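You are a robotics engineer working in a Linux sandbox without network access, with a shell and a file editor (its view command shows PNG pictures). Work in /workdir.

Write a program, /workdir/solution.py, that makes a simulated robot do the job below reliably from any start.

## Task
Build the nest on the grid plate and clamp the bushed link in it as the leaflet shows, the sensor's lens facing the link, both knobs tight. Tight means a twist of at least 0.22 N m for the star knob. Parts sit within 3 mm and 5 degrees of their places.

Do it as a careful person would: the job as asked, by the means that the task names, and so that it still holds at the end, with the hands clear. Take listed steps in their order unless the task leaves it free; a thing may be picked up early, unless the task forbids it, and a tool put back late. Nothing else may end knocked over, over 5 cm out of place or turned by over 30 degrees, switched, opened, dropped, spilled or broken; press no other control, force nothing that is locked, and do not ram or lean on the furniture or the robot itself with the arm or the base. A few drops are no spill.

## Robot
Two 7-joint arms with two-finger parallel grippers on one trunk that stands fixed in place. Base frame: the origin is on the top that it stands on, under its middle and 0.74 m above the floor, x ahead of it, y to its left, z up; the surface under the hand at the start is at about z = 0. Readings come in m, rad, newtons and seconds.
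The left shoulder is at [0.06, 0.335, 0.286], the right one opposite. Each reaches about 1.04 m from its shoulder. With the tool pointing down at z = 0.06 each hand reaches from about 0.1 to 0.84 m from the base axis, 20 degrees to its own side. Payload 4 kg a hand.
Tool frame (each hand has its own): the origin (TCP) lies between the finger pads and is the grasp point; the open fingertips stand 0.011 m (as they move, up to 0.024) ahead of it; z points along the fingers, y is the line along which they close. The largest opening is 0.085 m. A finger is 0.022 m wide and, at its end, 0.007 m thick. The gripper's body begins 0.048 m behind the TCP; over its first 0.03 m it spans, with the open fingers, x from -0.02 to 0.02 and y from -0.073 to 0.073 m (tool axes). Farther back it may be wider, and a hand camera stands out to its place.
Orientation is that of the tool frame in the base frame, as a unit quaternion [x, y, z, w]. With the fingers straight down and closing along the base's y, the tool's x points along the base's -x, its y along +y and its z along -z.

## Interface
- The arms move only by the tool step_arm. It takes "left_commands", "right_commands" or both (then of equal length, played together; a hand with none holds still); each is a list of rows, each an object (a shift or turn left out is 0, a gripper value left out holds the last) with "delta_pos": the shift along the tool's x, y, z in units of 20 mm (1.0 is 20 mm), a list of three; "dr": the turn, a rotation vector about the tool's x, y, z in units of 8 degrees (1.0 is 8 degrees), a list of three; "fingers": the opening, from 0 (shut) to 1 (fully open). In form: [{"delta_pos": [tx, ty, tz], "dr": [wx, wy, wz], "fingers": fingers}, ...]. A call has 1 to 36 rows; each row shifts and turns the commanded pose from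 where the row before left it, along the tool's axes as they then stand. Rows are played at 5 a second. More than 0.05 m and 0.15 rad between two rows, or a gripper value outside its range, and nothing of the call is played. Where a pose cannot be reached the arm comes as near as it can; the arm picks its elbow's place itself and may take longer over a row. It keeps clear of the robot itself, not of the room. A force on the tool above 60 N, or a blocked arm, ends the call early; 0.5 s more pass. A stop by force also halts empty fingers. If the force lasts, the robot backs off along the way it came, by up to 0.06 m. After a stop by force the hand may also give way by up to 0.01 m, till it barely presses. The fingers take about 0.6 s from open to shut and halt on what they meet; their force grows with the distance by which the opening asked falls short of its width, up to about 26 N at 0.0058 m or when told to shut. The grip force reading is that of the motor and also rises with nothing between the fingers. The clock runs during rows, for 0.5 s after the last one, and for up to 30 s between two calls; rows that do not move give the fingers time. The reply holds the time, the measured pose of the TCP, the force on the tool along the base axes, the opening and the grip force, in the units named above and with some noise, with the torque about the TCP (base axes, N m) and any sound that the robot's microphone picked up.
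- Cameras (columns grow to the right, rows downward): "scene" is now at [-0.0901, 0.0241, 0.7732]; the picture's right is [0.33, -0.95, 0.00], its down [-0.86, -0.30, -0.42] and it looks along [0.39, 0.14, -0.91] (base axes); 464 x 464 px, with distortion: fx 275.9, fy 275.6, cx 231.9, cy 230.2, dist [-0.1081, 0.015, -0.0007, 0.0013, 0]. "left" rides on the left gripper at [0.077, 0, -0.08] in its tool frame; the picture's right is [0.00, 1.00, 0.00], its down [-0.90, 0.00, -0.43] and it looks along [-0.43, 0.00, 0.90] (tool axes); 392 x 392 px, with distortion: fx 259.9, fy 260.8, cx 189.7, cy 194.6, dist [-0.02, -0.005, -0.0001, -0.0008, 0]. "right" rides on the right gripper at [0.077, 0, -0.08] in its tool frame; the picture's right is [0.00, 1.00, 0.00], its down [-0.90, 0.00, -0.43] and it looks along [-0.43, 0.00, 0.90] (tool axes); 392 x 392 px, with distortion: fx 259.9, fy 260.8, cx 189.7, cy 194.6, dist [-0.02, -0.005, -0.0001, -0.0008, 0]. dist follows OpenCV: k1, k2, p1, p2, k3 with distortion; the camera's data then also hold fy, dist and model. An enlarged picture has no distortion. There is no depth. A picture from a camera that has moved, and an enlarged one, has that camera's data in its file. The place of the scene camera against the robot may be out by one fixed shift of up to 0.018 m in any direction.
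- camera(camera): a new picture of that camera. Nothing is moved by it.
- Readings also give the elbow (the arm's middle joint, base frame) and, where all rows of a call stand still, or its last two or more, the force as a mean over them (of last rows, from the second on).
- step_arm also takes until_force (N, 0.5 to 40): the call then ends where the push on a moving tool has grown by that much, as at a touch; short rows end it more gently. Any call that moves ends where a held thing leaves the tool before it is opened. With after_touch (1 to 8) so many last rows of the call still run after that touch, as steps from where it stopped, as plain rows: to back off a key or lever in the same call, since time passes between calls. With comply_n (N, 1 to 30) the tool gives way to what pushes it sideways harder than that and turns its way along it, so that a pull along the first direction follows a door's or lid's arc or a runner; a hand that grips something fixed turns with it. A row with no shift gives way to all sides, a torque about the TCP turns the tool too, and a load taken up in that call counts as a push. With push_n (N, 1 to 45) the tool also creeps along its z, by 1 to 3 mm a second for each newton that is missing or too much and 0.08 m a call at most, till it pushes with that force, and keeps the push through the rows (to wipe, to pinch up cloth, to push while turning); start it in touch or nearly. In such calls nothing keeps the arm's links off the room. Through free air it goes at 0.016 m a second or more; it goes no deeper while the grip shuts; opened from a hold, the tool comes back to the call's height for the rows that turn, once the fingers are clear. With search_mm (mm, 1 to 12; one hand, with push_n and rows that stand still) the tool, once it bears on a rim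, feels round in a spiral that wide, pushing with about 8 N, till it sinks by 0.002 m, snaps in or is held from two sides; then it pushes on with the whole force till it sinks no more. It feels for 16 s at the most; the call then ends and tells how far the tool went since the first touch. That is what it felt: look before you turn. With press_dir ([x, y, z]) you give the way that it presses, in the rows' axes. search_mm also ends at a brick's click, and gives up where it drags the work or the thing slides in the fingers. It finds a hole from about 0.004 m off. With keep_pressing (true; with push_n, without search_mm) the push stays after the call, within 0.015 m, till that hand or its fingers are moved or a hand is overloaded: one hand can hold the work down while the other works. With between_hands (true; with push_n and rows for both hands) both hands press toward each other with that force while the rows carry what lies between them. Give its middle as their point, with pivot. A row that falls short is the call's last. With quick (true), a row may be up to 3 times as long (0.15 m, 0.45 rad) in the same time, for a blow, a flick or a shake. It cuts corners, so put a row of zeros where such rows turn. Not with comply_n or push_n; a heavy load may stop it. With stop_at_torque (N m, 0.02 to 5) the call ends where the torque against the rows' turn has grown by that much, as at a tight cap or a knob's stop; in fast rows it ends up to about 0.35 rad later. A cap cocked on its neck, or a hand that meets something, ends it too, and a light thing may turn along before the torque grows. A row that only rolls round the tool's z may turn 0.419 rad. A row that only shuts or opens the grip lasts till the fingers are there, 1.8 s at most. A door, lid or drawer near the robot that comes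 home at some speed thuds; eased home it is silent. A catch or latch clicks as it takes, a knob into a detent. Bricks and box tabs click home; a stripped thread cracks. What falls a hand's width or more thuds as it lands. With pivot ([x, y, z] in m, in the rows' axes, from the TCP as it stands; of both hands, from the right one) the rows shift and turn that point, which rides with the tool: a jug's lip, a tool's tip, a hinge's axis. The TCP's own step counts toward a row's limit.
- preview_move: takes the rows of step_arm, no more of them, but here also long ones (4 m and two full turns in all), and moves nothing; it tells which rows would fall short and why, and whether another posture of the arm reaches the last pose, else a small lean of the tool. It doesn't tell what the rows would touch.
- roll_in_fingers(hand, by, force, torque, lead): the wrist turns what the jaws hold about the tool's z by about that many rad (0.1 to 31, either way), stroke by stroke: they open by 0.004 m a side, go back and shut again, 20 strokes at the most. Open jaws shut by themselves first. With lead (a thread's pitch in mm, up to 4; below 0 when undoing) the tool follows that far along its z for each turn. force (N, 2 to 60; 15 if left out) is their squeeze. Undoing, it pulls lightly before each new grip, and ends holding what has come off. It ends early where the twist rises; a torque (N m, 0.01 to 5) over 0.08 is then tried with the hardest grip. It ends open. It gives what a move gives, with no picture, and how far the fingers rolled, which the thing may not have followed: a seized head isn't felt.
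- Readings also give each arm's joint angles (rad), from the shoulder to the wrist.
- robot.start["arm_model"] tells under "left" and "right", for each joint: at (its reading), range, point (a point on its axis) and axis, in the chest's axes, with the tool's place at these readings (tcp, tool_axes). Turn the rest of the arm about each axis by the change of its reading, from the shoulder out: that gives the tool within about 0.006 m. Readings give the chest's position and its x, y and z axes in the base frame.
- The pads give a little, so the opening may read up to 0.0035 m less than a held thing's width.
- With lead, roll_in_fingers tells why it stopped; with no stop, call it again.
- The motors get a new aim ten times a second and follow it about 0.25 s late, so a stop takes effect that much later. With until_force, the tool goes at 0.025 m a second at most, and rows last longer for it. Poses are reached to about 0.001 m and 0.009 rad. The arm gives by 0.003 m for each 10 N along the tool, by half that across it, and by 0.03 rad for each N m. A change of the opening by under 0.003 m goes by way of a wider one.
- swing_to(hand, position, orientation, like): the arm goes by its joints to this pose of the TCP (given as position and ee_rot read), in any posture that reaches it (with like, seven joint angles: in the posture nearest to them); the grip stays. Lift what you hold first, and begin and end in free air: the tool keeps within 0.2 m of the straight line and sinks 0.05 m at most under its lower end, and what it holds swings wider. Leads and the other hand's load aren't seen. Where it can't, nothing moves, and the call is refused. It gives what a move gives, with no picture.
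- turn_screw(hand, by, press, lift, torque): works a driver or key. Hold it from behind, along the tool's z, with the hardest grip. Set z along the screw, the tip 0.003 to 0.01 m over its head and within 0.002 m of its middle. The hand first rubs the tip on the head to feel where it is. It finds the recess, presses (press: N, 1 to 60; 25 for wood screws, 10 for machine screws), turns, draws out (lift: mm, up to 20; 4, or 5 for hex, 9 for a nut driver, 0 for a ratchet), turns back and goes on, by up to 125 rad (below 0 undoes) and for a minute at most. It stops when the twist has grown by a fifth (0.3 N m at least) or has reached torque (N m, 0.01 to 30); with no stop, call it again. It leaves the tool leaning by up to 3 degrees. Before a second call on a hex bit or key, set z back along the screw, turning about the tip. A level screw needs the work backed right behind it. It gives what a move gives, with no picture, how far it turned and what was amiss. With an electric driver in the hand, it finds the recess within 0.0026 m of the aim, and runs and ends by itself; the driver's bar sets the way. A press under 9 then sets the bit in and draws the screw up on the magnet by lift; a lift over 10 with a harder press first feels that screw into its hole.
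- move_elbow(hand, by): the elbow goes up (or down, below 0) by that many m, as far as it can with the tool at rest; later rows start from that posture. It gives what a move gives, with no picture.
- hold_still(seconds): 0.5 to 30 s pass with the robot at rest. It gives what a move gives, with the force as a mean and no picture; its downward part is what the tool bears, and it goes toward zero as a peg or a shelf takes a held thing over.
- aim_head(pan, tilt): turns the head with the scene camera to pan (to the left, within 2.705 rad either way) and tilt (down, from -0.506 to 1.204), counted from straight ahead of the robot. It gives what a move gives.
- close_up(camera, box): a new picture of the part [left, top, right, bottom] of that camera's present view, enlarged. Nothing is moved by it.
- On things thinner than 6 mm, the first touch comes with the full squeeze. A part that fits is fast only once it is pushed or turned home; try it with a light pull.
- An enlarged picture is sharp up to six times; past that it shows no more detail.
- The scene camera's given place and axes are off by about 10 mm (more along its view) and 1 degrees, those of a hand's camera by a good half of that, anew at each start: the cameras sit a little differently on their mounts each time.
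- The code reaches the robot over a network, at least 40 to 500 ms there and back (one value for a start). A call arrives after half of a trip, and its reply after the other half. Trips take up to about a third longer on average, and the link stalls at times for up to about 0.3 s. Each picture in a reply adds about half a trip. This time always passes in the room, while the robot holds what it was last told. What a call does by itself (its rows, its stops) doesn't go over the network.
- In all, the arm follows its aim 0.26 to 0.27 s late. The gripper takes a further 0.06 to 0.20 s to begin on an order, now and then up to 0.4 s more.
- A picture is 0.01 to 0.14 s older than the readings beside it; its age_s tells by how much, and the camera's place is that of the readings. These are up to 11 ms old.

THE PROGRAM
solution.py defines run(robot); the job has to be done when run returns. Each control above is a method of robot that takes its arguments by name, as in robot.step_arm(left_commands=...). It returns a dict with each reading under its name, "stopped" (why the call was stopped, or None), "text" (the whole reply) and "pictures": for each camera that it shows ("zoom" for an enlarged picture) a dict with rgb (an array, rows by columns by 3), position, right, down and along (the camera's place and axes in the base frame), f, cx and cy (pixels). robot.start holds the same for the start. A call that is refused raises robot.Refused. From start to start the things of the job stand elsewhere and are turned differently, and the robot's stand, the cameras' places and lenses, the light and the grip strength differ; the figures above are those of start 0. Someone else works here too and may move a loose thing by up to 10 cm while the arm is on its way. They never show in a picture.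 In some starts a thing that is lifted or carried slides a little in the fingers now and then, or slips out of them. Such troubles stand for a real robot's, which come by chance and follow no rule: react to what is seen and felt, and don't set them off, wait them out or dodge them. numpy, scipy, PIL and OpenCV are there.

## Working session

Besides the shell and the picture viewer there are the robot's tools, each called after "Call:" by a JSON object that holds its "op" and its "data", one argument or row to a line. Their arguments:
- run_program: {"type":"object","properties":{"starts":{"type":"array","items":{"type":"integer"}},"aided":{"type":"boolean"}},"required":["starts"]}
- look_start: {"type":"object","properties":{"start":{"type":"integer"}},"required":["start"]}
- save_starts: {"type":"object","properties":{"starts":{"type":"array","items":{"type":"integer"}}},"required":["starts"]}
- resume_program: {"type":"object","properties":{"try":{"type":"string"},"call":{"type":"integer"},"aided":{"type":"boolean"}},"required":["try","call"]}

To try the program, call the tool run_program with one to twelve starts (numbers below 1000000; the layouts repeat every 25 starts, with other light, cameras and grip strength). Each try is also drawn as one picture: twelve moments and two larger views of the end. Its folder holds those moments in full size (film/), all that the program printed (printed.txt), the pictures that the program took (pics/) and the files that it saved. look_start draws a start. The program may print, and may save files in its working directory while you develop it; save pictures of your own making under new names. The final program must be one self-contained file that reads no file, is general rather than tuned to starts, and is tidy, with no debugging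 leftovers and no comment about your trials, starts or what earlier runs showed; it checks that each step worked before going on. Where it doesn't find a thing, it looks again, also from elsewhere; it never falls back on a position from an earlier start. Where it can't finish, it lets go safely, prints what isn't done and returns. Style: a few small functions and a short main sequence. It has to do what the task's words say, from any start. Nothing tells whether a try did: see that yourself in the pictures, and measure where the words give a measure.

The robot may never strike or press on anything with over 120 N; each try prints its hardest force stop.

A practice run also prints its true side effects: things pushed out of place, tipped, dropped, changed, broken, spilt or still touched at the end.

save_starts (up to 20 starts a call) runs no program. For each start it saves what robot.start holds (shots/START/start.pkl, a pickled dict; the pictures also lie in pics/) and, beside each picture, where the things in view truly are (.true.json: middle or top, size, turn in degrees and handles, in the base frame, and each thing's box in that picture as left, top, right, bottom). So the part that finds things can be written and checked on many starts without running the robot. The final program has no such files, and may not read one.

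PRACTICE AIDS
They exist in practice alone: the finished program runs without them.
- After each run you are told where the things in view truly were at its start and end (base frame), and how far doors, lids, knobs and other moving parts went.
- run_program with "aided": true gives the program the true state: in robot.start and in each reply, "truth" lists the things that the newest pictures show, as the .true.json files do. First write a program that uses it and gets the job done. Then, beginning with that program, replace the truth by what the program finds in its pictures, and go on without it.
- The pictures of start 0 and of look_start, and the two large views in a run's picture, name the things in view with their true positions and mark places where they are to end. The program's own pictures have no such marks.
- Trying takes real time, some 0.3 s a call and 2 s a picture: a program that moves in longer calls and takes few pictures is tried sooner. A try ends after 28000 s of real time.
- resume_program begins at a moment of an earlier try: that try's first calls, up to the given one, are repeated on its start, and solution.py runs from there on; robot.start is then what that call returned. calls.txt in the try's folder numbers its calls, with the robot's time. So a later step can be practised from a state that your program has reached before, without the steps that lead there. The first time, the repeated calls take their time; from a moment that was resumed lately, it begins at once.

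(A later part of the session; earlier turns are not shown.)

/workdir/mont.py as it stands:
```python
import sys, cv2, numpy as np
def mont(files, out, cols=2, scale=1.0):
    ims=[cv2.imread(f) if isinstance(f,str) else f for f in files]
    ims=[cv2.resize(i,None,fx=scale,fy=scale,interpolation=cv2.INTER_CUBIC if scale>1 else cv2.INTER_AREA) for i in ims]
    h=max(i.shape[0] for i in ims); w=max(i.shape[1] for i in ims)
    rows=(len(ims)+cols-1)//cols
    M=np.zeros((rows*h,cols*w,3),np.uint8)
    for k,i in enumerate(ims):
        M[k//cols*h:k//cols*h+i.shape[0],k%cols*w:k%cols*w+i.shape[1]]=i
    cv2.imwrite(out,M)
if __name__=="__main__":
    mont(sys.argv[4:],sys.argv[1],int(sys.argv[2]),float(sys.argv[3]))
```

View /workdir/v/a.png

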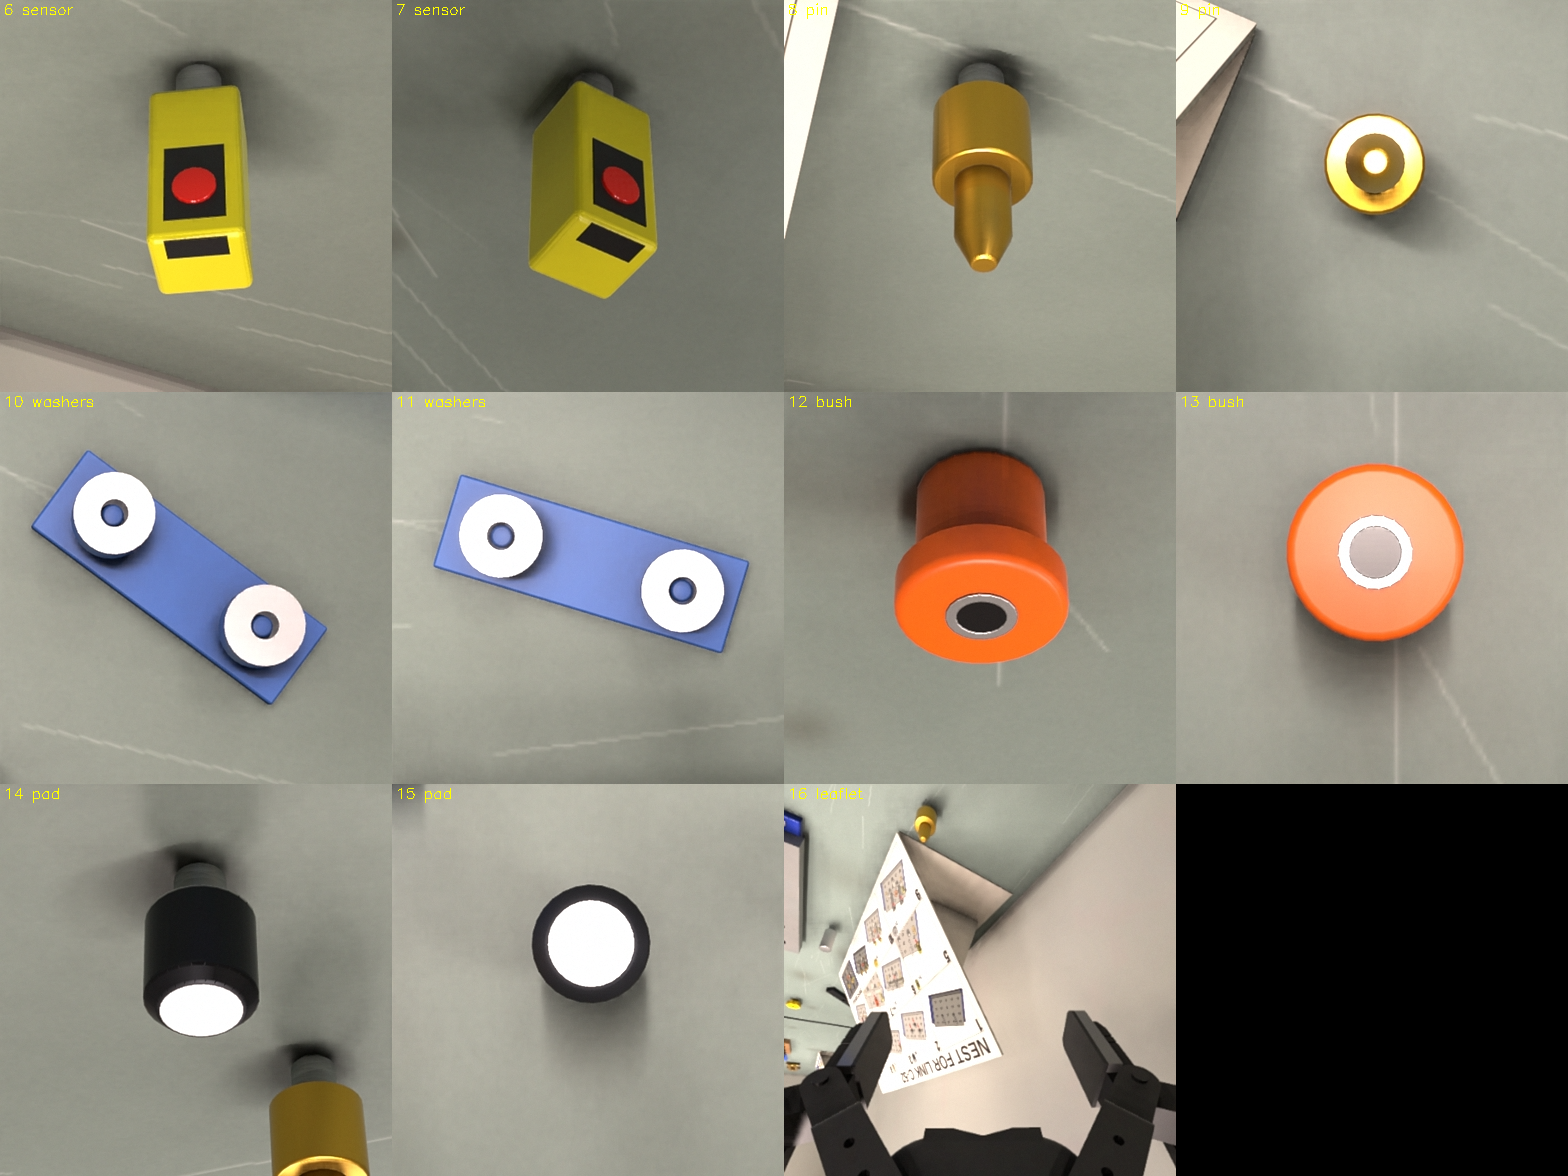

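View /workdir/v/b.png

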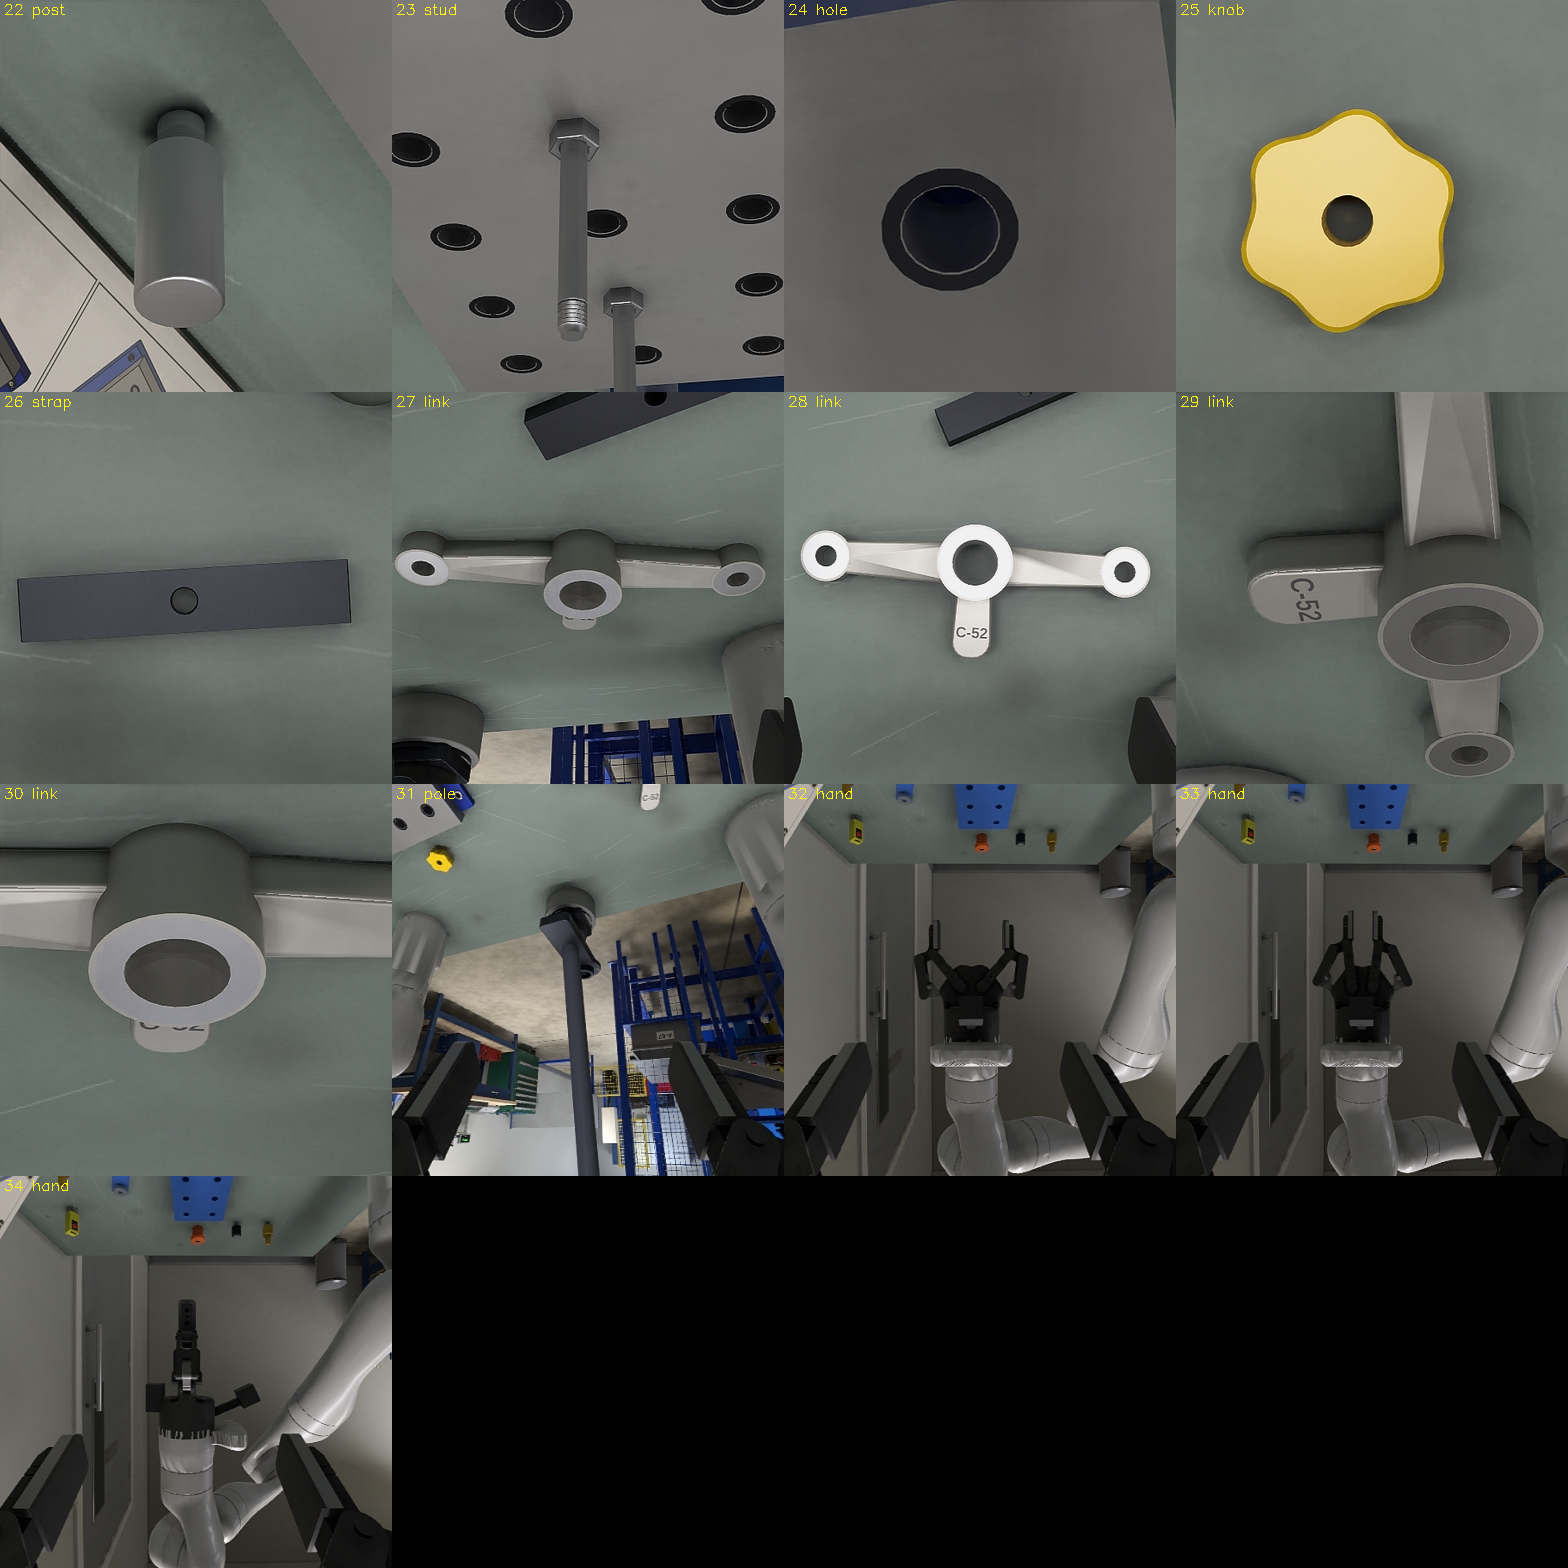

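```bash
cd /workdir; mkdir -p src; cat > src/00_head.py <<'EOF'
"""Builds the nest for link C-52 on the grid plate and clamps the bushed link in it.

The plate's holes calibrate the cameras. Every part is found by fitting the outline of its
solid model to the pictures, gripped in a pose that is checked for reach and clearance, seen
again in the fingers, felt home and then looked at in its place.
Lengths are in metres and poses are 4x4 matrices in the base frame, unless said otherwise.
"""
import cv2
import numpy as np
from scipy import ndimage
from scipy.spatial.transform import Rotation

MM = 0.001
UP = np.array([0.0, 0.0, 1.0])


class Trouble(Exception):
    """A step did not work out."""


# ---------------------------------------------------------------- poses

def shift(x=0.0, y=0.0, z=0.0):
    pose = np.eye(4)
    pose[:3, 3] = x, y, z
    return pose


def turn(axis, degrees):
    pose = np.eye(4)
    pose[:3, :3] = Rotation.from_euler(axis, degrees, degrees=True).as_matrix()
    return pose


def nudge(twist):
    """The pose made of a shift (first three numbers) and a rotation vector (last three)."""
    pose = shift(*twist[:3])
    pose[:3, :3] = cv2.Rodrigues(np.array(twist[3:6], float))[0]
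    return pose


def twist_of(pose):
    return np.r_[pose[:3, 3], Rotation.from_matrix(pose[:3, :3]).as_rotvec()]


def inverse(pose):
    return np.linalg.inv(pose)


def place(pose, points):
    return points @ pose[:3, :3].T + pose[:3, 3]


def local(pose, points):
    return (points - pose[:3, 3]) @ pose[:3, :3]


def unit(vectors):
    return vectors / (np.linalg.norm(vectors, axis=-1, keepdims=True) + 1e-12)


def heading(pose):
    return np.degrees(np.arctan2(pose[1, 0], pose[0, 0]))


def lean(pose):
    """Degrees between the pose's z axis and the vertical."""
    return np.degrees(np.arccos(np.clip(pose[2, 2], -1, 1)))


def apart(a, b):
    return np.linalg.norm(a[:3, 3] - b[:3, 3])

EOF
cat > src/10_shapes.py <<'EOF'

# ---------------------------------------------------------------- solid models

def ring(radius, z, x=0.0, y=0.0, lobes=0.0):
    """Points and tangents round a level circle, or round a six-lobed star (in mm)."""
    a = np.linspace(0, 2 * np.pi, int(np.clip(radius * 3, 16, 60)), endpoint=False)
    curve = lambda t: np.stack([x + (radius + lobes * np.cos(6 * t)) * np.cos(t),
                                y + (radius + lobes * np.cos(6 * t)) * np.sin(t), z + 0 * t], 1)
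    return np.c_[curve(a) * MM, unit(curve(a + 1e-3) - curve(a))]


def line(a, b):
    """Points and tangents along a straight edge (in mm)."""
    a, b = np.array(a, float), np.array(b, float)
    count = int(np.clip(np.linalg.norm(b - a) / 2.5, 2, 24))
    points = a + (np.arange(count)[:, None] + 0.5) / count * (b - a)
    return np.c_[points * MM, np.tile(unit(b - a), (count, 1))]


def loop(*corners):
    return np.vstack([line(a, b) for a, b in zip(corners, corners[1:] + corners[:1])])


def box_edges(x0, x1, y0, y1, z0, z1):
    corners = (x0, y0), (x1, y0), (x1, y1), (x0, y1)
    return np.vstack([loop(*[(x, y, z) for x, y in corners]) for z in (z0, z1)]
                     + [line((x, y, z0), (x, y, z1)) for x, y in corners])


class Shape:
    """Upright cones (x, y, z0, z1, r0, r1), boxes (x0, x1, y0, y1, z0, z1) and edges, in mm."""

    def __init__(self, cones=(), boxes=(), edges=()):
        self.cones = np.array(cones, float).reshape(-1, 6) * MM
        self.boxes = np.array(boxes, float).reshape(-1, 6) * MM
        self.edges = np.vstack(edges) if edges else np.zeros((0, 6))
        bounds = [(x - max(r), x + max(r), y - max(r), y + max(r), z0, z1)
                  for x, y, z0, z1, *r in self.cones] + list(self.boxes)
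        low, high = np.min(bounds, 0)[::2], np.max(bounds, 0)[1::2]
        self.middle, self.size = (low + high) / 2, high - low
        self.radius = np.linalg.norm(self.size) / 2

    def distance(self, points):
        """Signed distance from points in the shape's frame to its surface."""
        x, y, z = points[..., 0], points[..., 1], points[..., 2]
        nearest = np.full(x.shape, np.inf)
        sides = []
        for cx, cy, z0, z1, r0, r1 in self.cones:
            radius = r0 + (r1 - r0) * np.clip((z - z0) / (z1 - z0), 0, 1)
            sides.append([np.hypot(x - cx, y - cy) - radius, np.maximum(z0 - z, z - z1)])
        for x0, x1, y0, y1, z0, z1 in self.boxes:
            sides.append([np.maximum(x0 - x, x - x1), np.maximum(y0 - y, y - y1),
                          np.maximum(z0 - z, z - z1)])
        for gaps in sides:
            outside = np.sqrt(sum(np.maximum(gap, 0) ** 2 for gap in gaps))
            nearest = np.minimum(nearest, outside + np.minimum(np.maximum.reduce(gaps), 0))
        return nearest

    def hides(self, points, eye, depth=0.4 * MM):
        """Which of the points the shape hides from the eye (all in the shape's frame)."""
        way = unit(eye - points)
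        nearest = np.sum((self.middle - points) * way, -1)
        start = np.maximum(nearest - self.radius, 1.5 * MM)
        length = np.maximum(nearest + self.radius - start, 0)
        steps = start[:, None] + length[:, None] * np.linspace(0, 1, 28) ** 1.5
        return (self.distance(points[:, None] + steps[..., None] * way[:, None]) < -depth).any(1)

    def outline(self, eye):
        """Points and tangents of the edges and rims that the eye sees."""
        edges = [self.edges]
        for x, y, z0, z1, r0, r1 in self.cones / MM:
            if z1 - z0 > 4:
                dx, dy, dz = eye / MM - (x, y, z0)
                cosine = (r0 + (r1 - r0) * dz / (z1 - z0)) / (np.hypot(dx, dy) + 1e-9)
                for side in (-1, 1) if abs(cosine) < 1 else ():
                    a = np.arctan2(dy, dx) + side * np.arccos(cosine)
                    edges.append(line(*[(x + r * np.cos(a), y + r * np.sin(a), z)
                                        for r, z in ((r0, z0), (r1, z1))]))
        edges = np.vstack(edges)
        return edges[~self.hides(edges[:, :3], eye)]

EOF
cat > src/20_view.py <<'EOF'

# ---------------------------------------------------------------- pictures

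class View:
    """A picture with its camera; mount is the correction of the camera's given pose."""

    def __init__(self, picture, mount=None):
        self.rgb = picture["rgb"].astype(np.float32)
        self.tone = np.sqrt(self.rgb + 8)
        self.given = shift(*picture["position"])
        axes = np.stack([picture[name] for name in ("right", "down", "along")], 1)
        self.given[:3, :3] = Rotation.from_matrix(axes).as_matrix()
        self.pose = self.given if mount is None else self.given @ mount
        self.focal = np.array([picture["f"], picture.get("fy", picture["f"])])
        self.centre = np.array([picture["cx"], picture["cy"]]) - 0.5
        self.dist = np.array(picture.get("dist", np.zeros(5)), float)
        self.blockers = []

    @property
    def eye(self):
        return self.pose[:3, 3]

    def project(self, points, pose=None):
        seen = local(self.pose if pose is None else pose, points)
        x, y = np.moveaxis(np.clip(seen[..., :2] / np.maximum(seen[..., 2:], 1e-3), -1.6, 1.6), -1, 0)
        k1, k2, p1, p2, k3 = self.dist
        r2 = x * x + y * y
        gain = 1 + r2 * (k1 + r2 * (k2 + r2 * k3))
        bent = np.stack([x * gain + 2 * p1 * x * y + p2 * (r2 + 2 * x * x),
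                         y * gain + p1 * (r2 + 2 * y * y) + 2 * p2 * x * y], -1)
        return bent * self.focal + self.centre

    def scale(self, point):
        """Pixels per metre at a point."""
        return self.focal[0] / max(local(self.pose, point)[2], 0.02)

    def inside(self, pixels, margin=2):
        return ((pixels >= margin) & (pixels < len(self.rgb) - 1 - margin)).all(-1)

    def sees(self, points):
        seen = self.inside(self.project(points))
        for shape, pose in self.blockers:
            if seen.any():
                seen[seen] = ~shape.hides(local(pose, points[seen]), local(pose, self.eye), -MM)
        return seen

    def steps_across(self, pixels, normals, reach):
        """Offsets along the normals, and how strongly the colour changes at each."""
        offsets = np.arange(-np.ceil(reach) - 1, np.ceil(reach) + 1.1, 0.5)
        lines = pixels[:, None] + offsets[:, None] * normals[:, None]
        along = normals[:, None, ::-1] * (1, -1)
        tones = sum(sample(self.tone, lines + k * along) for k in (-1.5, 0, 1.5)) / 3
        return offsets[2:-2], np.linalg.norm(tones[:, 4:] - tones[:, :-4], axis=-1)


def sample(image, pixels):
    """The image's values at pixel places of any array shape."""
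    flat = pixels.reshape(-1, 2).astype(np.float32)
    padded = np.resize(flat, (len(flat) // 1024 + 1, 1024, 2))
    values = cv2.remap(image, padded, None, cv2.INTER_LINEAR, borderMode=cv2.BORDER_REPLICATE)
    return values.reshape(-1, *image.shape[2:])[:len(flat)].reshape(pixels.shape[:-1] + image.shape[2:])


# ---------------------------------------------------------------- fitting outlines

EDGE = 0.6      # the step of tone that counts as a clear edge


def seen_outline(view, shape, pose):
    """The outline's points in the shape's frame, their pixels and their normals."""
    edges = shape.outline(local(pose, view.eye))
    edges = edges[view.sees(place(pose, edges[:, :3]))]
    pixels = view.project(place(pose, edges[:, :3]))
    along = unit(view.project(place(pose, edges[:, :3] + 1e-4 * edges[:, 3:])) - pixels)
    return edges[:, :3], pixels, along[:, ::-1] * (1, -1)


def match_edges(view, shape, pose, reach):
    """For each outline point: the point, its normal, where its edge lies along that, a weight."""
    points, pixels, normals = seen_outline(view, shape, pose)
    if not len(points):
        return points, normals, np.zeros(0), np.zeros(0)
    reach = max(reach * view.scale(place(pose, shape.middle)), 1.5)
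    offsets, steps = view.steps_across(pixels, normals, reach + 1)
    left, mid, right = steps[:, :-2], steps[:, 1:-1], steps[:, 2:]
    merit = (mid >= left) * (mid > right) * mid / (mid + 2 * EDGE) * np.exp(-(offsets[1:-1] / reach) ** 2)
    rows, best = np.arange(len(points)), merit.argmax(1)
    left, mid, right = left[rows, best], mid[rows, best], right[rows, best]
    offset = offsets[1:-1][best] + 0.25 * np.clip((right - left) / (2 * mid - left - right + 1e-6), -1, 1)
    weight = (merit[rows, best] > 0) * mid ** 2 / (mid ** 2 + EDGE ** 2)
    return points, normals, np.sum(pixels * normals, 1) + offset, weight


def adjust(shape, views, poses_of, spreads, reaches):
    """Finds the numbers for which the shape's outline lies on the edges in all the views.

    poses_of(numbers) gives the shape's pose and the cameras' poses; spreads tell how far each
    number may stray from zero. Returns the numbers and the share of the outline that is met.
    """
    spreads = np.array(spreads, float)
    scaled, free = np.zeros(len(spreads)), np.flatnonzero(spreads)
    for reach in reaches:
        pose, cameras = poses_of(scaled * spreads)
        for view, camera in zip(views, cameras):
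            view.pose = camera
        matches = [match_edges(view, shape, pose, reach) for view in views]
        weights = np.concatenate([match[3] for match in matches])
        if len(weights) < 12:
            return scaled * spreads, 0.0
        noise = np.concatenate([np.full(len(match[3]), max(0.4 * reach * view.scale(pose[:3, 3]), 0.6))
                                for view, match in zip(views, matches)])

        def misses(numbers):
            pose, cameras = poses_of(numbers * spreads)
            return np.concatenate([np.sum(view.project(place(pose, points), camera) * normals, 1) - goal
                                   for view, camera, (points, normals, goal, _) in zip(views, cameras, matches)]) / noise

        miss = misses(scaled)
        slopes = np.stack([misses(scaled + 1e-3 * np.eye(len(scaled))[i]) - miss for i in free], 1) / 1e-3
        step = np.zeros(len(free))
        for _ in range(5):
            trust = 0.25 * weights / (1 + (miss + slopes @ step) ** 2)
            step = -np.linalg.solve(slopes.T @ (slopes * trust[:, None]) + np.eye(len(free)),
                                    slopes.T @ (trust * miss) + scaled[free])
        scaled[free] += step
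    return scaled * spreads, float(np.mean(weights * np.exp(-(miss + slopes @ step) ** 2 / 4)))


COARSE = np.array([4, 3, 2, 1.4, 1, 0.7, 0.5, 0.5]) * MM
FINE = COARSE[3:]


def fit(shape, pose, views, spreads, reaches=COARSE, axes=None):
    """Fits a pose. Spreads (m, rad) hold along the base's or the given axes, about the middle."""
    pivot = shift(*place(pose, shape.middle))
    if axes is not None:
        pivot[:3, :3] = axes[:3, :3]
    rest, cameras = inverse(pivot) @ pose, [view.pose for view in views]
    moved = lambda numbers: pivot @ nudge(numbers) @ rest
    numbers, share = adjust(shape, views, lambda numbers: (moved(numbers), cameras), spreads, reaches)
    return moved(numbers), share

EOF
cat > dev/meas.py <<'EOF'
import pickle,sys
for f in ('00_head','10_shapes','20_view'): exec(open(f'/workdir/src/{f}.py').read())
sys.path.insert(0,'/workdir')
from mont import mont
log=pickle.load(open('/workdir/runs/005_start0/log.pkl','rb'))
HOLES=[(x,y) for x in(-75,-25,25,75) for y in(-100,-50,0,50,100) if (x,abs(y))!=(25,50)]
def plate(r=8.6): return Shape(boxes=[(-105,105,-130,130,-20,0)],edges=[ring(r,0,x,y) for x,y in HOLES])
mounts={}
for h in('left','right'):
    V=[View(p) for c,t,s,p in log if c==h and t=='cal']
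    P0=shift(.33,.2,.032)
    po=lambda n:(P0@nudge([*n[6:9],0,0,n[9]]),[v.given@nudge(n[:6]) for v in V])
    n,sh=adjust(plate(),V,po,[.01]*3+[.015]*3+[.01]*3+[.02],np.array([10,10,8,8,6,6,4,4,3,2,1.5,1,.7,.5,.5])*MM)
    print(h,np.round(n*1000,2),sh); mounts[h]=nudge(n[:6])
def draw(v,shape,pose,k=2):
    im=cv2.resize(v.rgb[...,::-1].astype(np.uint8),None,fx=k,fy=k,interpolation=cv2.INTER_CUBIC)
    _,px,_=seen_outline(v,shape,pose)
    for u in px: cv2.circle(im,tuple(np.round((u+.5)*k-.5).astype(int)),1,(255,0,255),-1)
    return im
EOF
python3 dev/meas.py
```

```text
left [ -3.21   7.58 -11.29   0.02   7.34   2.76   0.1    0.37   1.06   1.77] 0.9007756607032823
right [ 3.03 -3.8   0.56  2.83  3.04 -0.99 -0.92 -0.27  0.25  1.6 ] 0.959463653372633
```

```bash
cd /workdir; cat > dev/m2.py <<'EOF'
exec(open('/workdir/dev/meas.py').read())
log4=pickle.load(open('/workdir/runs/004_start0/log.pkl','rb'))
for h in('left','right'):
    L=[(s,p) for c,t,s,p in log if c==h and t=='cal']+[(s,p) for c,s,p in log4 if c==h and 'dist' in p]
    V=[View(p,mounts[h]) for s,p in L]
    f0=V[0].focal.copy(); c0=V[0].centre.copy()
    for fs in(0,0.01):
        def po(n):
            for v in V: v.focal=f0*(1+n[10]); v.centre=c0+n[11:13]*260
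            return P0@nudge([*n[6:9],n[13],n[14],n[9]]),[v.given@mounts[h]@nudge(n[:6]) for v in V]
        n,sh=adjust(plate(),V,po,[.01]*3+[.015]*3+[.01]*3+[.02,fs,fs,fs,fs,fs],np.array([2,1.5,1,.7,.5,.5])*MM)
        print(h,np.round(twist_of(mounts[h]@nudge(n[:6]))*1000,2),np.round(n[6:]*1000,2),sh)
        P,C=po(n)
        for v,c,(s,p) in zip(V,C,L):
            v.pose=c
            Q,sh=fit(plate(),P,[v],[.003]*3+[0,0,.01],FINE)
            print('   ',np.round(twist_of(inverse(P0)@Q)*1000,2)[[0,1,2,5]],round(sh,2),s[h+'_joint angles'])
EOF
python3 dev/m2.py
```

```text
left [ -3.21   7.58 -11.29   0.02   7.34   2.76   0.1    0.37   1.06   1.77] 0.9007756607032823
right [ 3.03 -3.8   0.56  2.83  3.04 -0.99 -0.92 -0.27  0.25  1.6 ] 0.959463653372633
left [ -3.2    7.79 -11.69   0.21   7.53   1.57] [0.07 0.37 1.45 2.92 0.   0.   0.   0.   0.  ] 0.9155155155014619
    [0.08 0.29 1.54 3.35] 0.87 [-1.676, -0.597, -1.646, 2.227, -0.733, 1.0, -2.674]
    [0.15 0.43 0.89 1.98] 0.93 [-2.152, -0.714, -1.801, 1.543, -0.536, 1.845, -2.742]
    [0.5  0.58 1.3  3.23] 0.94 [-1.751, -0.545, -1.841, 2.019, -0.426, 1.114, -1.981]
    [-0.17  0.4   1.35  2.88] 0.9 [-0.613, 0.237, -1.044, 2.023, 0.241, 1.009, -1.597]
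    [-0.03  0.34  1.61  2.68] 0.9 [0.028, 0.099, -0.506, 2.267, 0.19, 0.634, -0.503]
    [0.05 0.31 1.49 2.64] 0.95 [-0.428, 0.635, -1.292, 2.204, 0.799, 0.915, 0.73]
    [0.04 0.19 1.7  2.8 ] 0.93 [1.662, 0.852, 2.002, 2.243, -0.763, 1.401, -2.468]
    [0.09 0.22 1.42 2.8 ] 0.88 [1.066, 0.934, 1.482, 1.726, -0.71, 1.784, -2.557]
    [0.06 0.51 1.51 3.27] 0.94 [1.326, 0.866, 1.381, 1.71, -0.504, 1.576, -2.173]
    [0.04 0.4  1.14 3.35] 0.96 [1.67, 0.707, 1.344, 1.911, -0.293, 1.222, -1.78]
    [0.13 0.36 1.3  2.76] 0.94 [1.508, 0.253, 1.435, 2.19, -0.321, 0.941, -1.457]
    [-0.23  0.29  1.43  2.73] 0.95 [1.717, 0.447, 1.758, 2.248, -0.508, 1.042, -2.026]
    [0.01 0.47 1.45 2.19] 0.96 [1.335, 0.963, 1.929, 2.105, -0.864, 1.703, -3.065]
left [ -3.22   7.86 -11.36  -0.74   7.42   1.9 ] [ 0.06  0.37  1.51  2.63 -1.71 -0.18  1.21  0.36 -0.38] 0.9160096709604417
    [0.1  0.29 1.54 3.11] 0.87 [-1.676, -0.597, -1.646, 2.227, -0.733, 1.0, -2.674]
    [0.13 0.44 1.16 1.66] 0.93 [-2.152, -0.714, -1.801, 1.543, -0.536, 1.845, -2.742]
    [0.5  0.57 1.37 2.94] 0.94 [-1.751, -0.545, -1.841, 2.019, -0.426, 1.114, -1.981]
    [-0.14  0.44  1.45  2.58] 0.9 [-0.613, 0.237, -1.044, 2.023, 0.241, 1.009, -1.597]
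    [-0.03  0.34  1.68  2.32] 0.9 [0.028, 0.099, -0.506, 2.267, 0.19, 0.634, -0.503]
    [0.07 0.35 1.46 2.36] 0.95 [-0.428, 0.635, -1.292, 2.204, 0.799, 0.915, 0.73]
    [0.02 0.19 1.75 2.56] 0.93 [1.662, 0.852, 2.002, 2.243, -0.763, 1.401, -2.468]
    [0.09 0.21 1.55 2.47] 0.88 [1.066, 0.934, 1.482, 1.726, -0.71, 1.784, -2.557]
    [0.06 0.5  1.64 2.95] 0.95 [1.326, 0.866, 1.381, 1.71, -0.504, 1.576, -2.173]
    [0.04 0.39 1.28 3.03] 0.96 [1.67, 0.707, 1.344, 1.911, -0.293, 1.222, -1.78]
    [0.12 0.36 1.35 2.46] 0.94 [1.508, 0.253, 1.435, 2.19, -0.321, 0.941, -1.457]
    [-0.25  0.3   1.5   2.46] 0.95 [1.717, 0.447, 1.758, 2.248, -0.508, 1.042, -2.026]
    [-0.01  0.46  1.54  1.9 ] 0.96 [1.335, 0.963, 1.929, 2.105, -0.864, 1.703, -3.065]
right [ 3.62 -4.04  0.88  1.96  0.64  4.32] [-0.86 -0.19 -0.   -4.01  0.    0.    0.    0.    0.  ] 0.9499824647241691
    [-0.82 -0.31 -0.19 -4.3 ] 0.91 [1.114, 0.791, -0.023, 1.187, 0.019, 1.164, 2.005]
    [-0.97 -0.18  0.07 -4.11] 0.99 [0.632, 0.949, -1.072, 1.234, 0.81, 1.393, 2.557]
    [-0.77 -0.02 -0.02 -4.04] 0.97 [1.124, 0.684, 0.202, 1.159, -0.131, 1.316, -1.981]
    [-0.93 -0.25 -0.06 -3.82] 0.99 [0.347, 0.738, -0.974, 1.702, 0.667, 0.646, 0.044]
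    [-0.83 -0.22  0.02 -4.41] 0.95 [0.812, 0.937, -0.684, 1.145, 0.571, 1.241, 0.89]
    [-0.51 -0.12 -0.11 -4.57] 0.98 [1.147, 0.731, -0.021, 1.154, 0.016, 1.26, 1.976]
    [-0.34  0.24  0.06 -3.92] 0.94 [0.845, 1.084, -0.162, 0.522, -0.215, 1.801, 2.182]
    [-1.01 -0.32  0.02 -3.95] 0.98 [0.89, 1.246, -0.396, 0.176, 0.054, 2.039, 2.309]
    [-1.01 -0.22  0.34 -3.79] 0.99 [0.897, 1.257, -0.393, 0.152, 0.058, 2.058, 2.332]
    [-0.81 -0.34  0.31 -4.47] 0.97 [0.564, 0.993, -1.227, 1.213, 0.911, 1.496, 3.063]
    [-0.99 -0.37 -0.17 -3.16] 0.98 [0.653, 0.904, -1.058, 1.236, 0.773, 1.412, 2.288]
    [-0.93 -0.05 -0.09 -3.38] 0.99 [0.681, 0.869, -0.789, 1.114, 0.429, 1.278, 1.004]
right [ 3.63 -4.09  0.7   1.76  1.32  4.2 ] [-0.86 -0.19 -0.04 -3.83  0.9   0.76  0.03  0.5  -0.14] 0.9500275391066045
    [-0.84 -0.31 -0.2  -4.02] 0.91 [1.114, 0.791, -0.023, 1.187, 0.019, 1.164, 2.005]
    [-0.97 -0.17  0.02 -3.94] 0.99 [0.632, 0.949, -1.072, 1.234, 0.81, 1.393, 2.557]
    [-0.79  0.   -0.11 -3.97] 0.97 [1.124, 0.684, 0.202, 1.159, -0.131, 1.316, -1.981]
    [-0.93 -0.25 -0.1  -3.7 ] 0.99 [0.347, 0.738, -0.974, 1.702, 0.667, 0.646, 0.044]
    [-0.84 -0.2   0.03 -4.16] 0.95 [0.812, 0.937, -0.684, 1.145, 0.571, 1.241, 0.89]
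    [-0.5  -0.12 -0.16 -4.3 ] 0.98 [1.147, 0.731, -0.021, 1.154, 0.016, 1.26, 1.976]
    [-0.35  0.23 -0.   -3.79] 0.94 [0.845, 1.084, -0.162, 0.522, -0.215, 1.801, 2.182]
    [-1.01 -0.32 -0.05 -3.83] 0.98 [0.89, 1.246, -0.396, 0.176, 0.054, 2.039, 2.309]
    [-1.01 -0.23  0.27 -3.67] 0.99 [0.897, 1.257, -0.393, 0.152, 0.058, 2.058, 2.332]
    [-0.82 -0.33  0.24 -4.37] 0.97 [0.564, 0.993, -1.227, 1.213, 0.911, 1.496, 3.063]
    [-0.98 -0.36 -0.25 -2.95] 0.98 [0.653, 0.904, -1.058, 1.236, 0.773, 1.412, 2.288]
    [-0.93 -0.06 -0.13 -3.19] 0.99 [0.681, 0.869, -0.789, 1.114, 0.429, 1.278, 1.004]
```

```bash
cd /workdir; cat > dev/m3.py <<'EOF'
exec(open('/workdir/dev/meas.py').read())
OFF={'left':shift(0.0001,0.0004,0.0012),'right':shift(-0.0009,-0.0002,0.0001)}
def side(i,pos,half=.03,top=.07,res=1e-4,bottom=-0.005):
    # unwrap silhouettes: for radius r and height z show the tangent point's pixel
    c,t,s,p=log[i]; v=View(p,mounts[c]); T=OFF[c]@shift(*pos)
    e=local(T,v.eye); a=np.arctan2(e[1],e[0])
    r,z=np.meshgrid(np.arange(-half,half,res),np.arange(top,bottom,-res))
    P=np.stack([-r*np.sin(a),r*np.cos(a),z],-1)
    im=sample(v.rgb,v.project(place(T,P)))[...,::-1]; im=(255*(im/255)**0.6).astype(np.uint8).copy()
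    for zz in range(0,int(top*1000),5):
        y=int((top-zz/1000)/res); cv2.line(im,(0,y),(im.shape[1] if zz%10==0 else 20,y),(255,0,255),1); cv2.putText(im,str(zz),(22,y-2),0,.4,(0,255,255))
    el=np.degrees(np.arctan2(e[2]-.03,np.hypot(e[0],e[1])))
    cv2.putText(im,f'{t} el{el:.0f}',(60,14),0,.5,(0,255,255))
    return im
S=dict(
pad=(Shape([(0,0,0,14,6,6),(0,0,14,35,12,12),(0,0,35,38,12,9)],edges=[ring(9,38),ring(12,14),ring(6,1)]),[14,15],shift(.23,.643)),
pin=(Shape([(0,0,0,14,6,6),(0,0,14,38,12,12),(0,0,38,52,6.5,6.5),(0,0,52,60,6.5,3)],edges=[ring(12,38),ring(12,14),ring(3,60),ring(6,1),ring(6.5,38)]),[8,9],shift(.561,.433)),
post=(Shape([(0,0,0,14,6,6),(0,0,14,54,10,10)],edges=[ring(10,54),ring(10,14),ring(6,1)]),[22],shift(.482,.148)),
bush=(Shape([(0,0,0,25,14,14),(0,0,25,35,18,18)],edges=[ring(18,35),ring(18,25),ring(14,0),ring(7.5,35)]),[12,13],shift(.325,.672)),
sensor=(Shape([(0,0,0,14,6,6)],[(-11,11,-11,11,14,60)],edges=[box_edges(-11,11,-11,11,14,60)]),[6,7],shift(.612,.585)@turn('z',-53)),
)
ims=[]
for k,(sh,ii,T) in S.items():
    V=[View(log[i][3],mounts[log[i][0]]) for i in ii]; T0=OFF[log[ii[0]][0]]@T
    T,q=fit(sh,T0,V,[.002,.002,0,0,0,0.02*(k=='sensor')]); print(k,np.round(twist_of(inverse(T0)@T)*1000,1),q)
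    ims+=[draw(v,sh,T)[120:-60,200:-200] for v in V if v is V[0] or k in('bush','sensor','pin')]
mont(ims,'/workdir/v/a.png',4,1)
EOF
python3 dev/m3.py
```

```text
left [ -3.21   7.58 -11.29   0.02   7.34   2.76   0.1    0.37   1.06   1.77] 0.9007756607032823
right [ 3.03 -3.8   0.56  2.83  3.04 -0.99 -0.92 -0.27  0.25  1.6 ] 0.959463653372633
pad [ 0.1  0.1 -0.   0.   0.   0. ] 0.762428515229738
pin [-0.7 -0.5 -0.   0.   0.   0. ] 0.4934080048370513
post [ 0.1  0.  -0.   0.   0.   0. ] 0.6614412550205538
bush [ 0.4 -0.1 -0.   0.   0.   0. ] 0.5366088704257386
sensor [  0.1   1.1  -0.    0.    0.  -24.2] 0.4211119702526416
```

View /workdir/v/a.png

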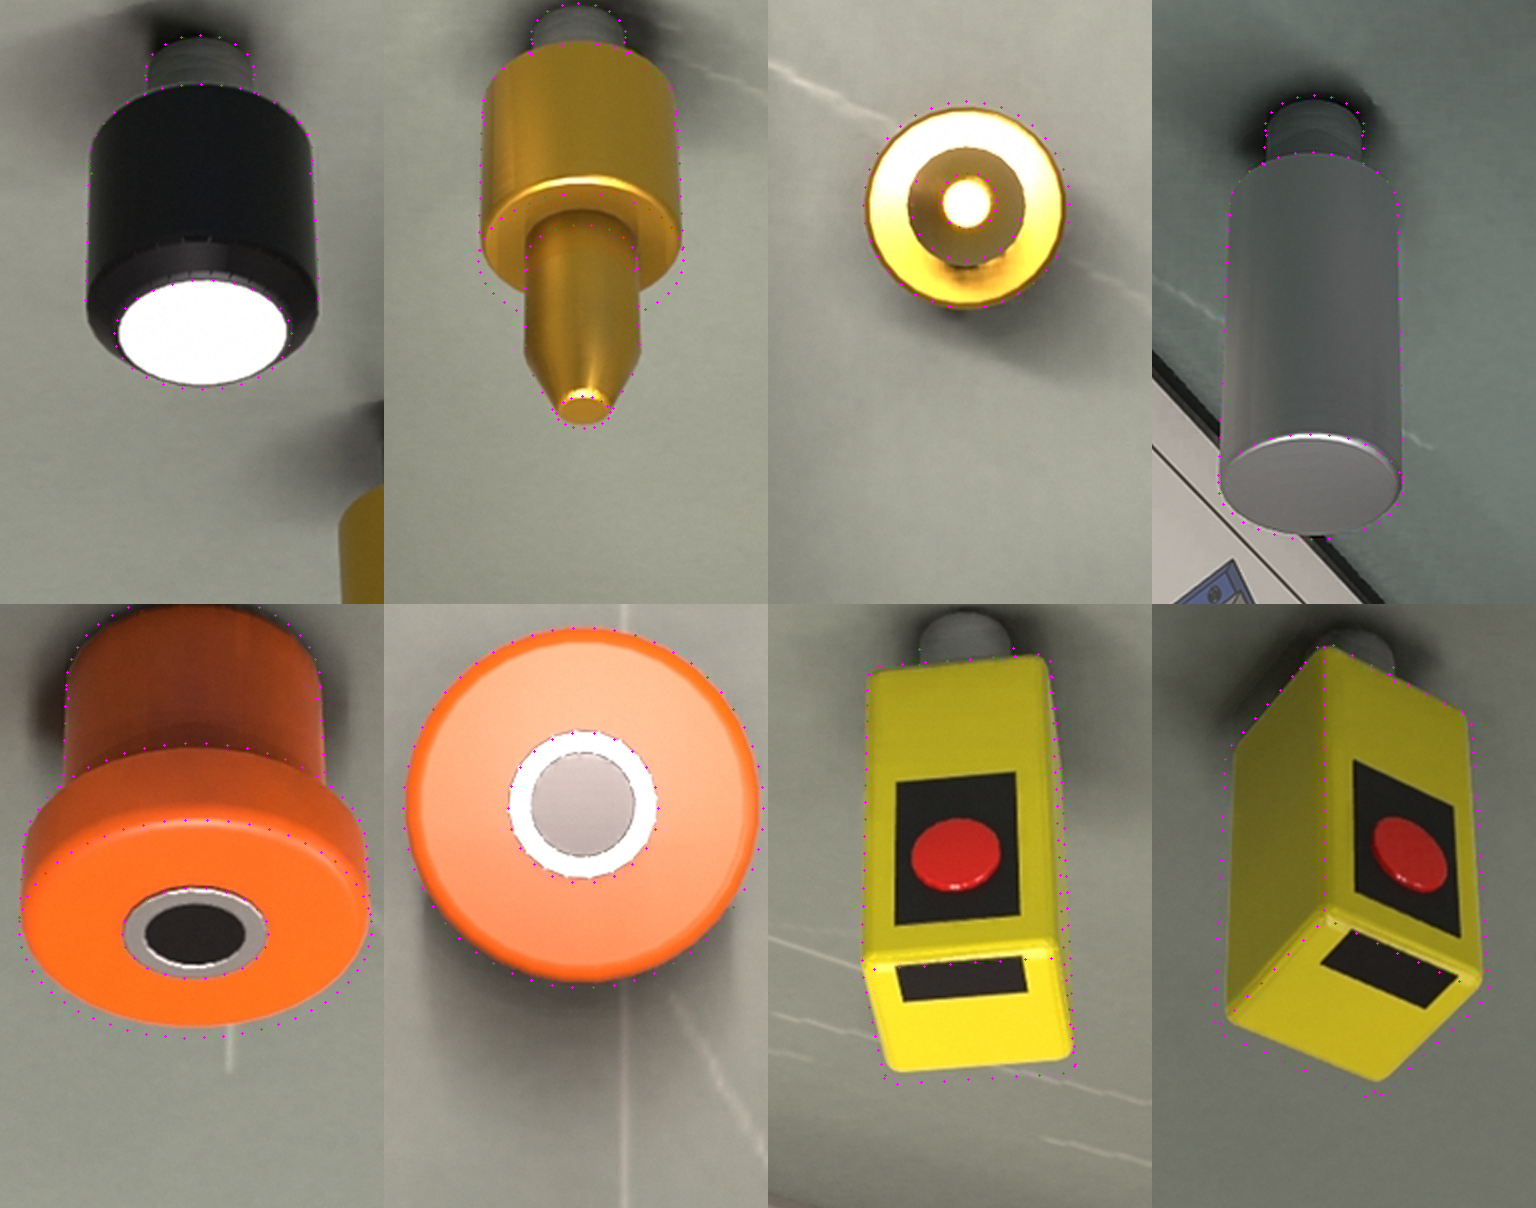

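```bash
cd /workdir; cat > dev/m4.py <<'EOF'
exec(open('/workdir/dev/meas.py').read())
from scipy.optimize import minimize
OFF={'left':shift(0.0001,0.0004,0.0012),'right':shift(-0.0009,-0.0002,0.0001)}
def score(sh,T,V,sig):
    tot=[]
    for v in V:
        _,px,n=seen_outline(v,sh,T); s=sig*v.scale(T[:3,3])*MM
        o,st=v.steps_across(px,n,3*s+1); w=np.exp(-o**2/2/s**2); tot.append(np.sqrt(st)@w/w.sum())
    return np.concatenate(tot).mean()
def tune(name,make,p0,ii,T,yaw=False,fixed=False):
    V=[View(log[i][3],mounts[log[i][0]]) for i in ii]; T0=OFF[log[ii[0]][0]]@T
    keys=list(p0); x=np.r_[[p0[k] for k in keys],0,0,0].astype(float)
    pose=lambda x:T0@shift(x[-3]*MM,x[-2]*MM)@turn('z',x[-1]*yaw)
    for sig,st in((.6,.5),(.4,.3),(.25,.15),(.15,.08)):
        f=lambda x:score(make(**dict(zip(keys,x))),pose(x),V,sig); best=f(x)
        for rep in range(6):
            ch=False
            for i in range(len(x)-(0 if yaw else 1)):
                for d in(-st,st):
                    y=x.copy(); y[i]+=d; b=f(y)
                    if b>best: x,best,ch=y,b,True; break
            if not ch: break
    print(name,{k:round(float(v),1) for k,v in zip(keys+['dx','dy','yaw'],x)})
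    sh=make(**dict(zip(keys,x))); return [draw(v,sh,pose(x),1.3) for v in V]
def vring(r,x,z):
    a=ring(r,0); return np.c_[np.full(len(a),x*MM),a[:,0],a[:,1]+z*MM,0*a[:,0],a[:,3],a[:,4]]
ims=[]
if __name__=='__main__':
  tune('pad',lambda rs,zs,r,z1,rt,zb:Shape([(0,0,zb,zs,rs,rs),(0,0,zs,z1,r,r),(0,0,z1,38,r,rt)],edges=[ring(rt,38),ring(r,zs),ring(r,z1),ring(rs,zb)]),dict(rs=6,zs=14,r=12,z1=35,rt=9,zb=1),[14,15],shift(.23,.643))
  tune('pin',lambda rs,zs,r,z1,rp,z2,rt:Shape([(0,0,1,zs,rs,rs),(0,0,zs,z1,r,r),(0,0,z1,z2,rp,rp),(0,0,z2,60,rp,rt)],edges=[ring(r,z1),ring(r,zs),ring(rt,60),ring(rp,z1)]),dict(rs=6,zs=14,r=12,z1=36,rp=6.6,z2=52,rt=3),[8,9],shift(.561,.433))
  tune('post',lambda rs,zs,r,zt:Shape([(0,0,1,zs,rs,rs),(0,0,zs,zt,r,r)],edges=[ring(r,zt),ring(r,zs),ring(rs,1)]),dict(rs=6,zs=14,r=10,zt=54),[22],shift(.482,.148))
  tune('bush',lambda rs,zs,r,zt,ri,zi,rj,zb:Shape([(0,0,zb,zs,rs,rs),(0,0,zs,zt,r,r)],edges=[ring(r,zt),ring(r,zs),ring(rs,zb),ring(ri,zi),ring(rj,zi)]),dict(rs=14,zs=24.5,r=18,zt=33.5,ri=7.5,zi=35,rj=5.3,zb=.5),[12,13],shift(.325,.672))
  ims+=tune('sensor',lambda a,b,c,zt,w,z0,z1,rl,zl,xl,s0,s1,sw:Shape([(0,0,0,14,6,6)],[(-a,a,-c,b,14,zt)],edges=[box_edges(-a,a,-c,b,14,zt),loop((-w,-c-.2,z0),(w,-c-.2,z0),(w,-c-.2,z1),(-w,-c-.2,z1)),vring(rl,xl,zl)[:,[1,0,2,4,3,5]]*[1,-1,1,1,-1,1],loop((-sw,-s0,60),(sw,-s0,60),(sw,-s1,60),(-sw,-s1,60))]),dict(a=10.7,b=9.7,c=9.7,zt=59.5,w=7,z0=31,z1=55,rl=5,zl=45,xl=11,s0=8,s1=2,sw=7),[6,7],shift(.612,.585)@turn('z',-53))
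  ims+=tune('stud',lambda r,zt,rt,zc,rn,zn:Shape([(0,0,0,zn,rn,rn),(0,0,zn,zc,r,r),(0,0,zc,zt,r,rt)],edges=[ring(rt,zt)]),dict(r=4,zt=70,rt=2,zc=66,rn=7,zn=5),[23],shift(.355,.15,.032))
  ims+=tune('washer',lambda r,ri,z,L,W,zb:Shape([(s,0,z-6,z,r,r) for s in(-30,30)],[(-L,L,-W,W,0,zb)],edges=[ring(q,z,s) for s in(-30,30) for q in(r,ri)]+[box_edges(-L,L,-W,W,0,zb)]),dict(r=13,ri=4.3,z=14,L=45,W=15,zb=2),[10,11],shift(.4757,.486)@turn('z',-107),True)
  ims+=tune('knob',lambda r,l,ri:Shape([(0,0,12,22,15,15)],edges=[ring(r,22,lobes=l),ring(ri,22)]),dict(r=16.5,l=1.5,ri=4),[25],shift(.416,-.264)@turn('z',-97),True)
  ims+=tune('strap',lambda L,W,ri,c:Shape(boxes=[(-W,W,-L,L,0,12)],edges=[box_edges(-W,W,-L,L,0,12),ring(ri,12,0,c)]),dict(L=62,W=12,ri=5,c=0),[26],shift(.315,-.244)@turn('z',13),True)
  ims+=tune('hole',lambda r,ri:Shape(boxes=[(-20,20,-20,20,-10,0)],edges=[ring(r,0),ring(ri,0)]),dict(r=8.6,ri=6.4),[24],shift(.255,.1,.032))
  mont(ims,'/workdir/v/a.png',4,.75)
EOF
python3 dev/m4.py
```

```text
left [ -3.21   7.58 -11.29   0.02   7.34   2.76   0.1    0.37   1.06   1.77] 0.9007756607032823
right [ 3.03 -3.8   0.56  2.83  3.04 -0.99 -0.92 -0.27  0.25  1.6 ] 0.959463653372633
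pad {'rs': 5.7, 'zs': 14.5, 'r': 11.8, 'z1': 34.9, 'rt': 8.6, 'zb': 0.3, 'dx': 0.7, 'dy': -0.1, 'yaw': 0.0}
pin {'rs': 5.9, 'zs': 12.6, 'r': 11.3, 'z1': 35.0, 'rp': 6.8, 'z2': 50.7, 'rt': 2.6, 'dx': -0.5, 'dy': -0.6, 'yaw': 0.0}
post {'rs': 5.8, 'zs': 14.0, 'r': 9.8, 'zt': 53.9, 'dx': 0.0, 'dy': -0.1, 'yaw': 0.0}
bush {'rs': 14.1, 'zs': 25.7, 'r': 17.8, 'zt': 33.6, 'ri': 7.3, 'zi': 35.2, 'rj': 5.2, 'zb': 1.8, 'dx': 0.5, 'dy': -0.3, 'yaw': 0.0}
sensor {'a': 10.6, 'b': 10.1, 'c': 9.8, 'zt': 59.4, 'w': 6.8, 'z0': 32.7, 'z1': 53.9, 'rl': 5.2, 'zl': 45.9, 'xl': 11.7, 's0': 10.4, 's1': 3.9, 'sw': 6.9, 'dx': 0.3, 'dy': 0.0, 'yaw': 0.0}
stud {'r': 3.9, 'zt': 68.2, 'rt': 0.1, 'zc': 64.3, 'rn': 7.4, 'zn': 4.5, 'dx': 0.0, 'dy': -0.2, 'yaw': 0.0}
washer {'r': 13.2, 'ri': 4.4, 'z': 13.6, 'L': 43.1, 'W': 16.0, 'zb': 3.1, 'dx': 0.4, 'dy': -0.2, 'yaw': 0.0}
knob {'r': 16.8, 'l': -1.3, 'ri': 4.3, 'dx': 0.3, 'dy': -0.3, 'yaw': -0.2}
strap {'L': 61.9, 'W': 12.2, 'ri': 5.3, 'c': 0.0, 'dx': 0.0, 'dy': -0.5, 'yaw': 0.3}
hole {'r': 8.8, 'ri': 6.2, 'dx': 0.1, 'dy': 0.3, 'yaw': 0.0}
```

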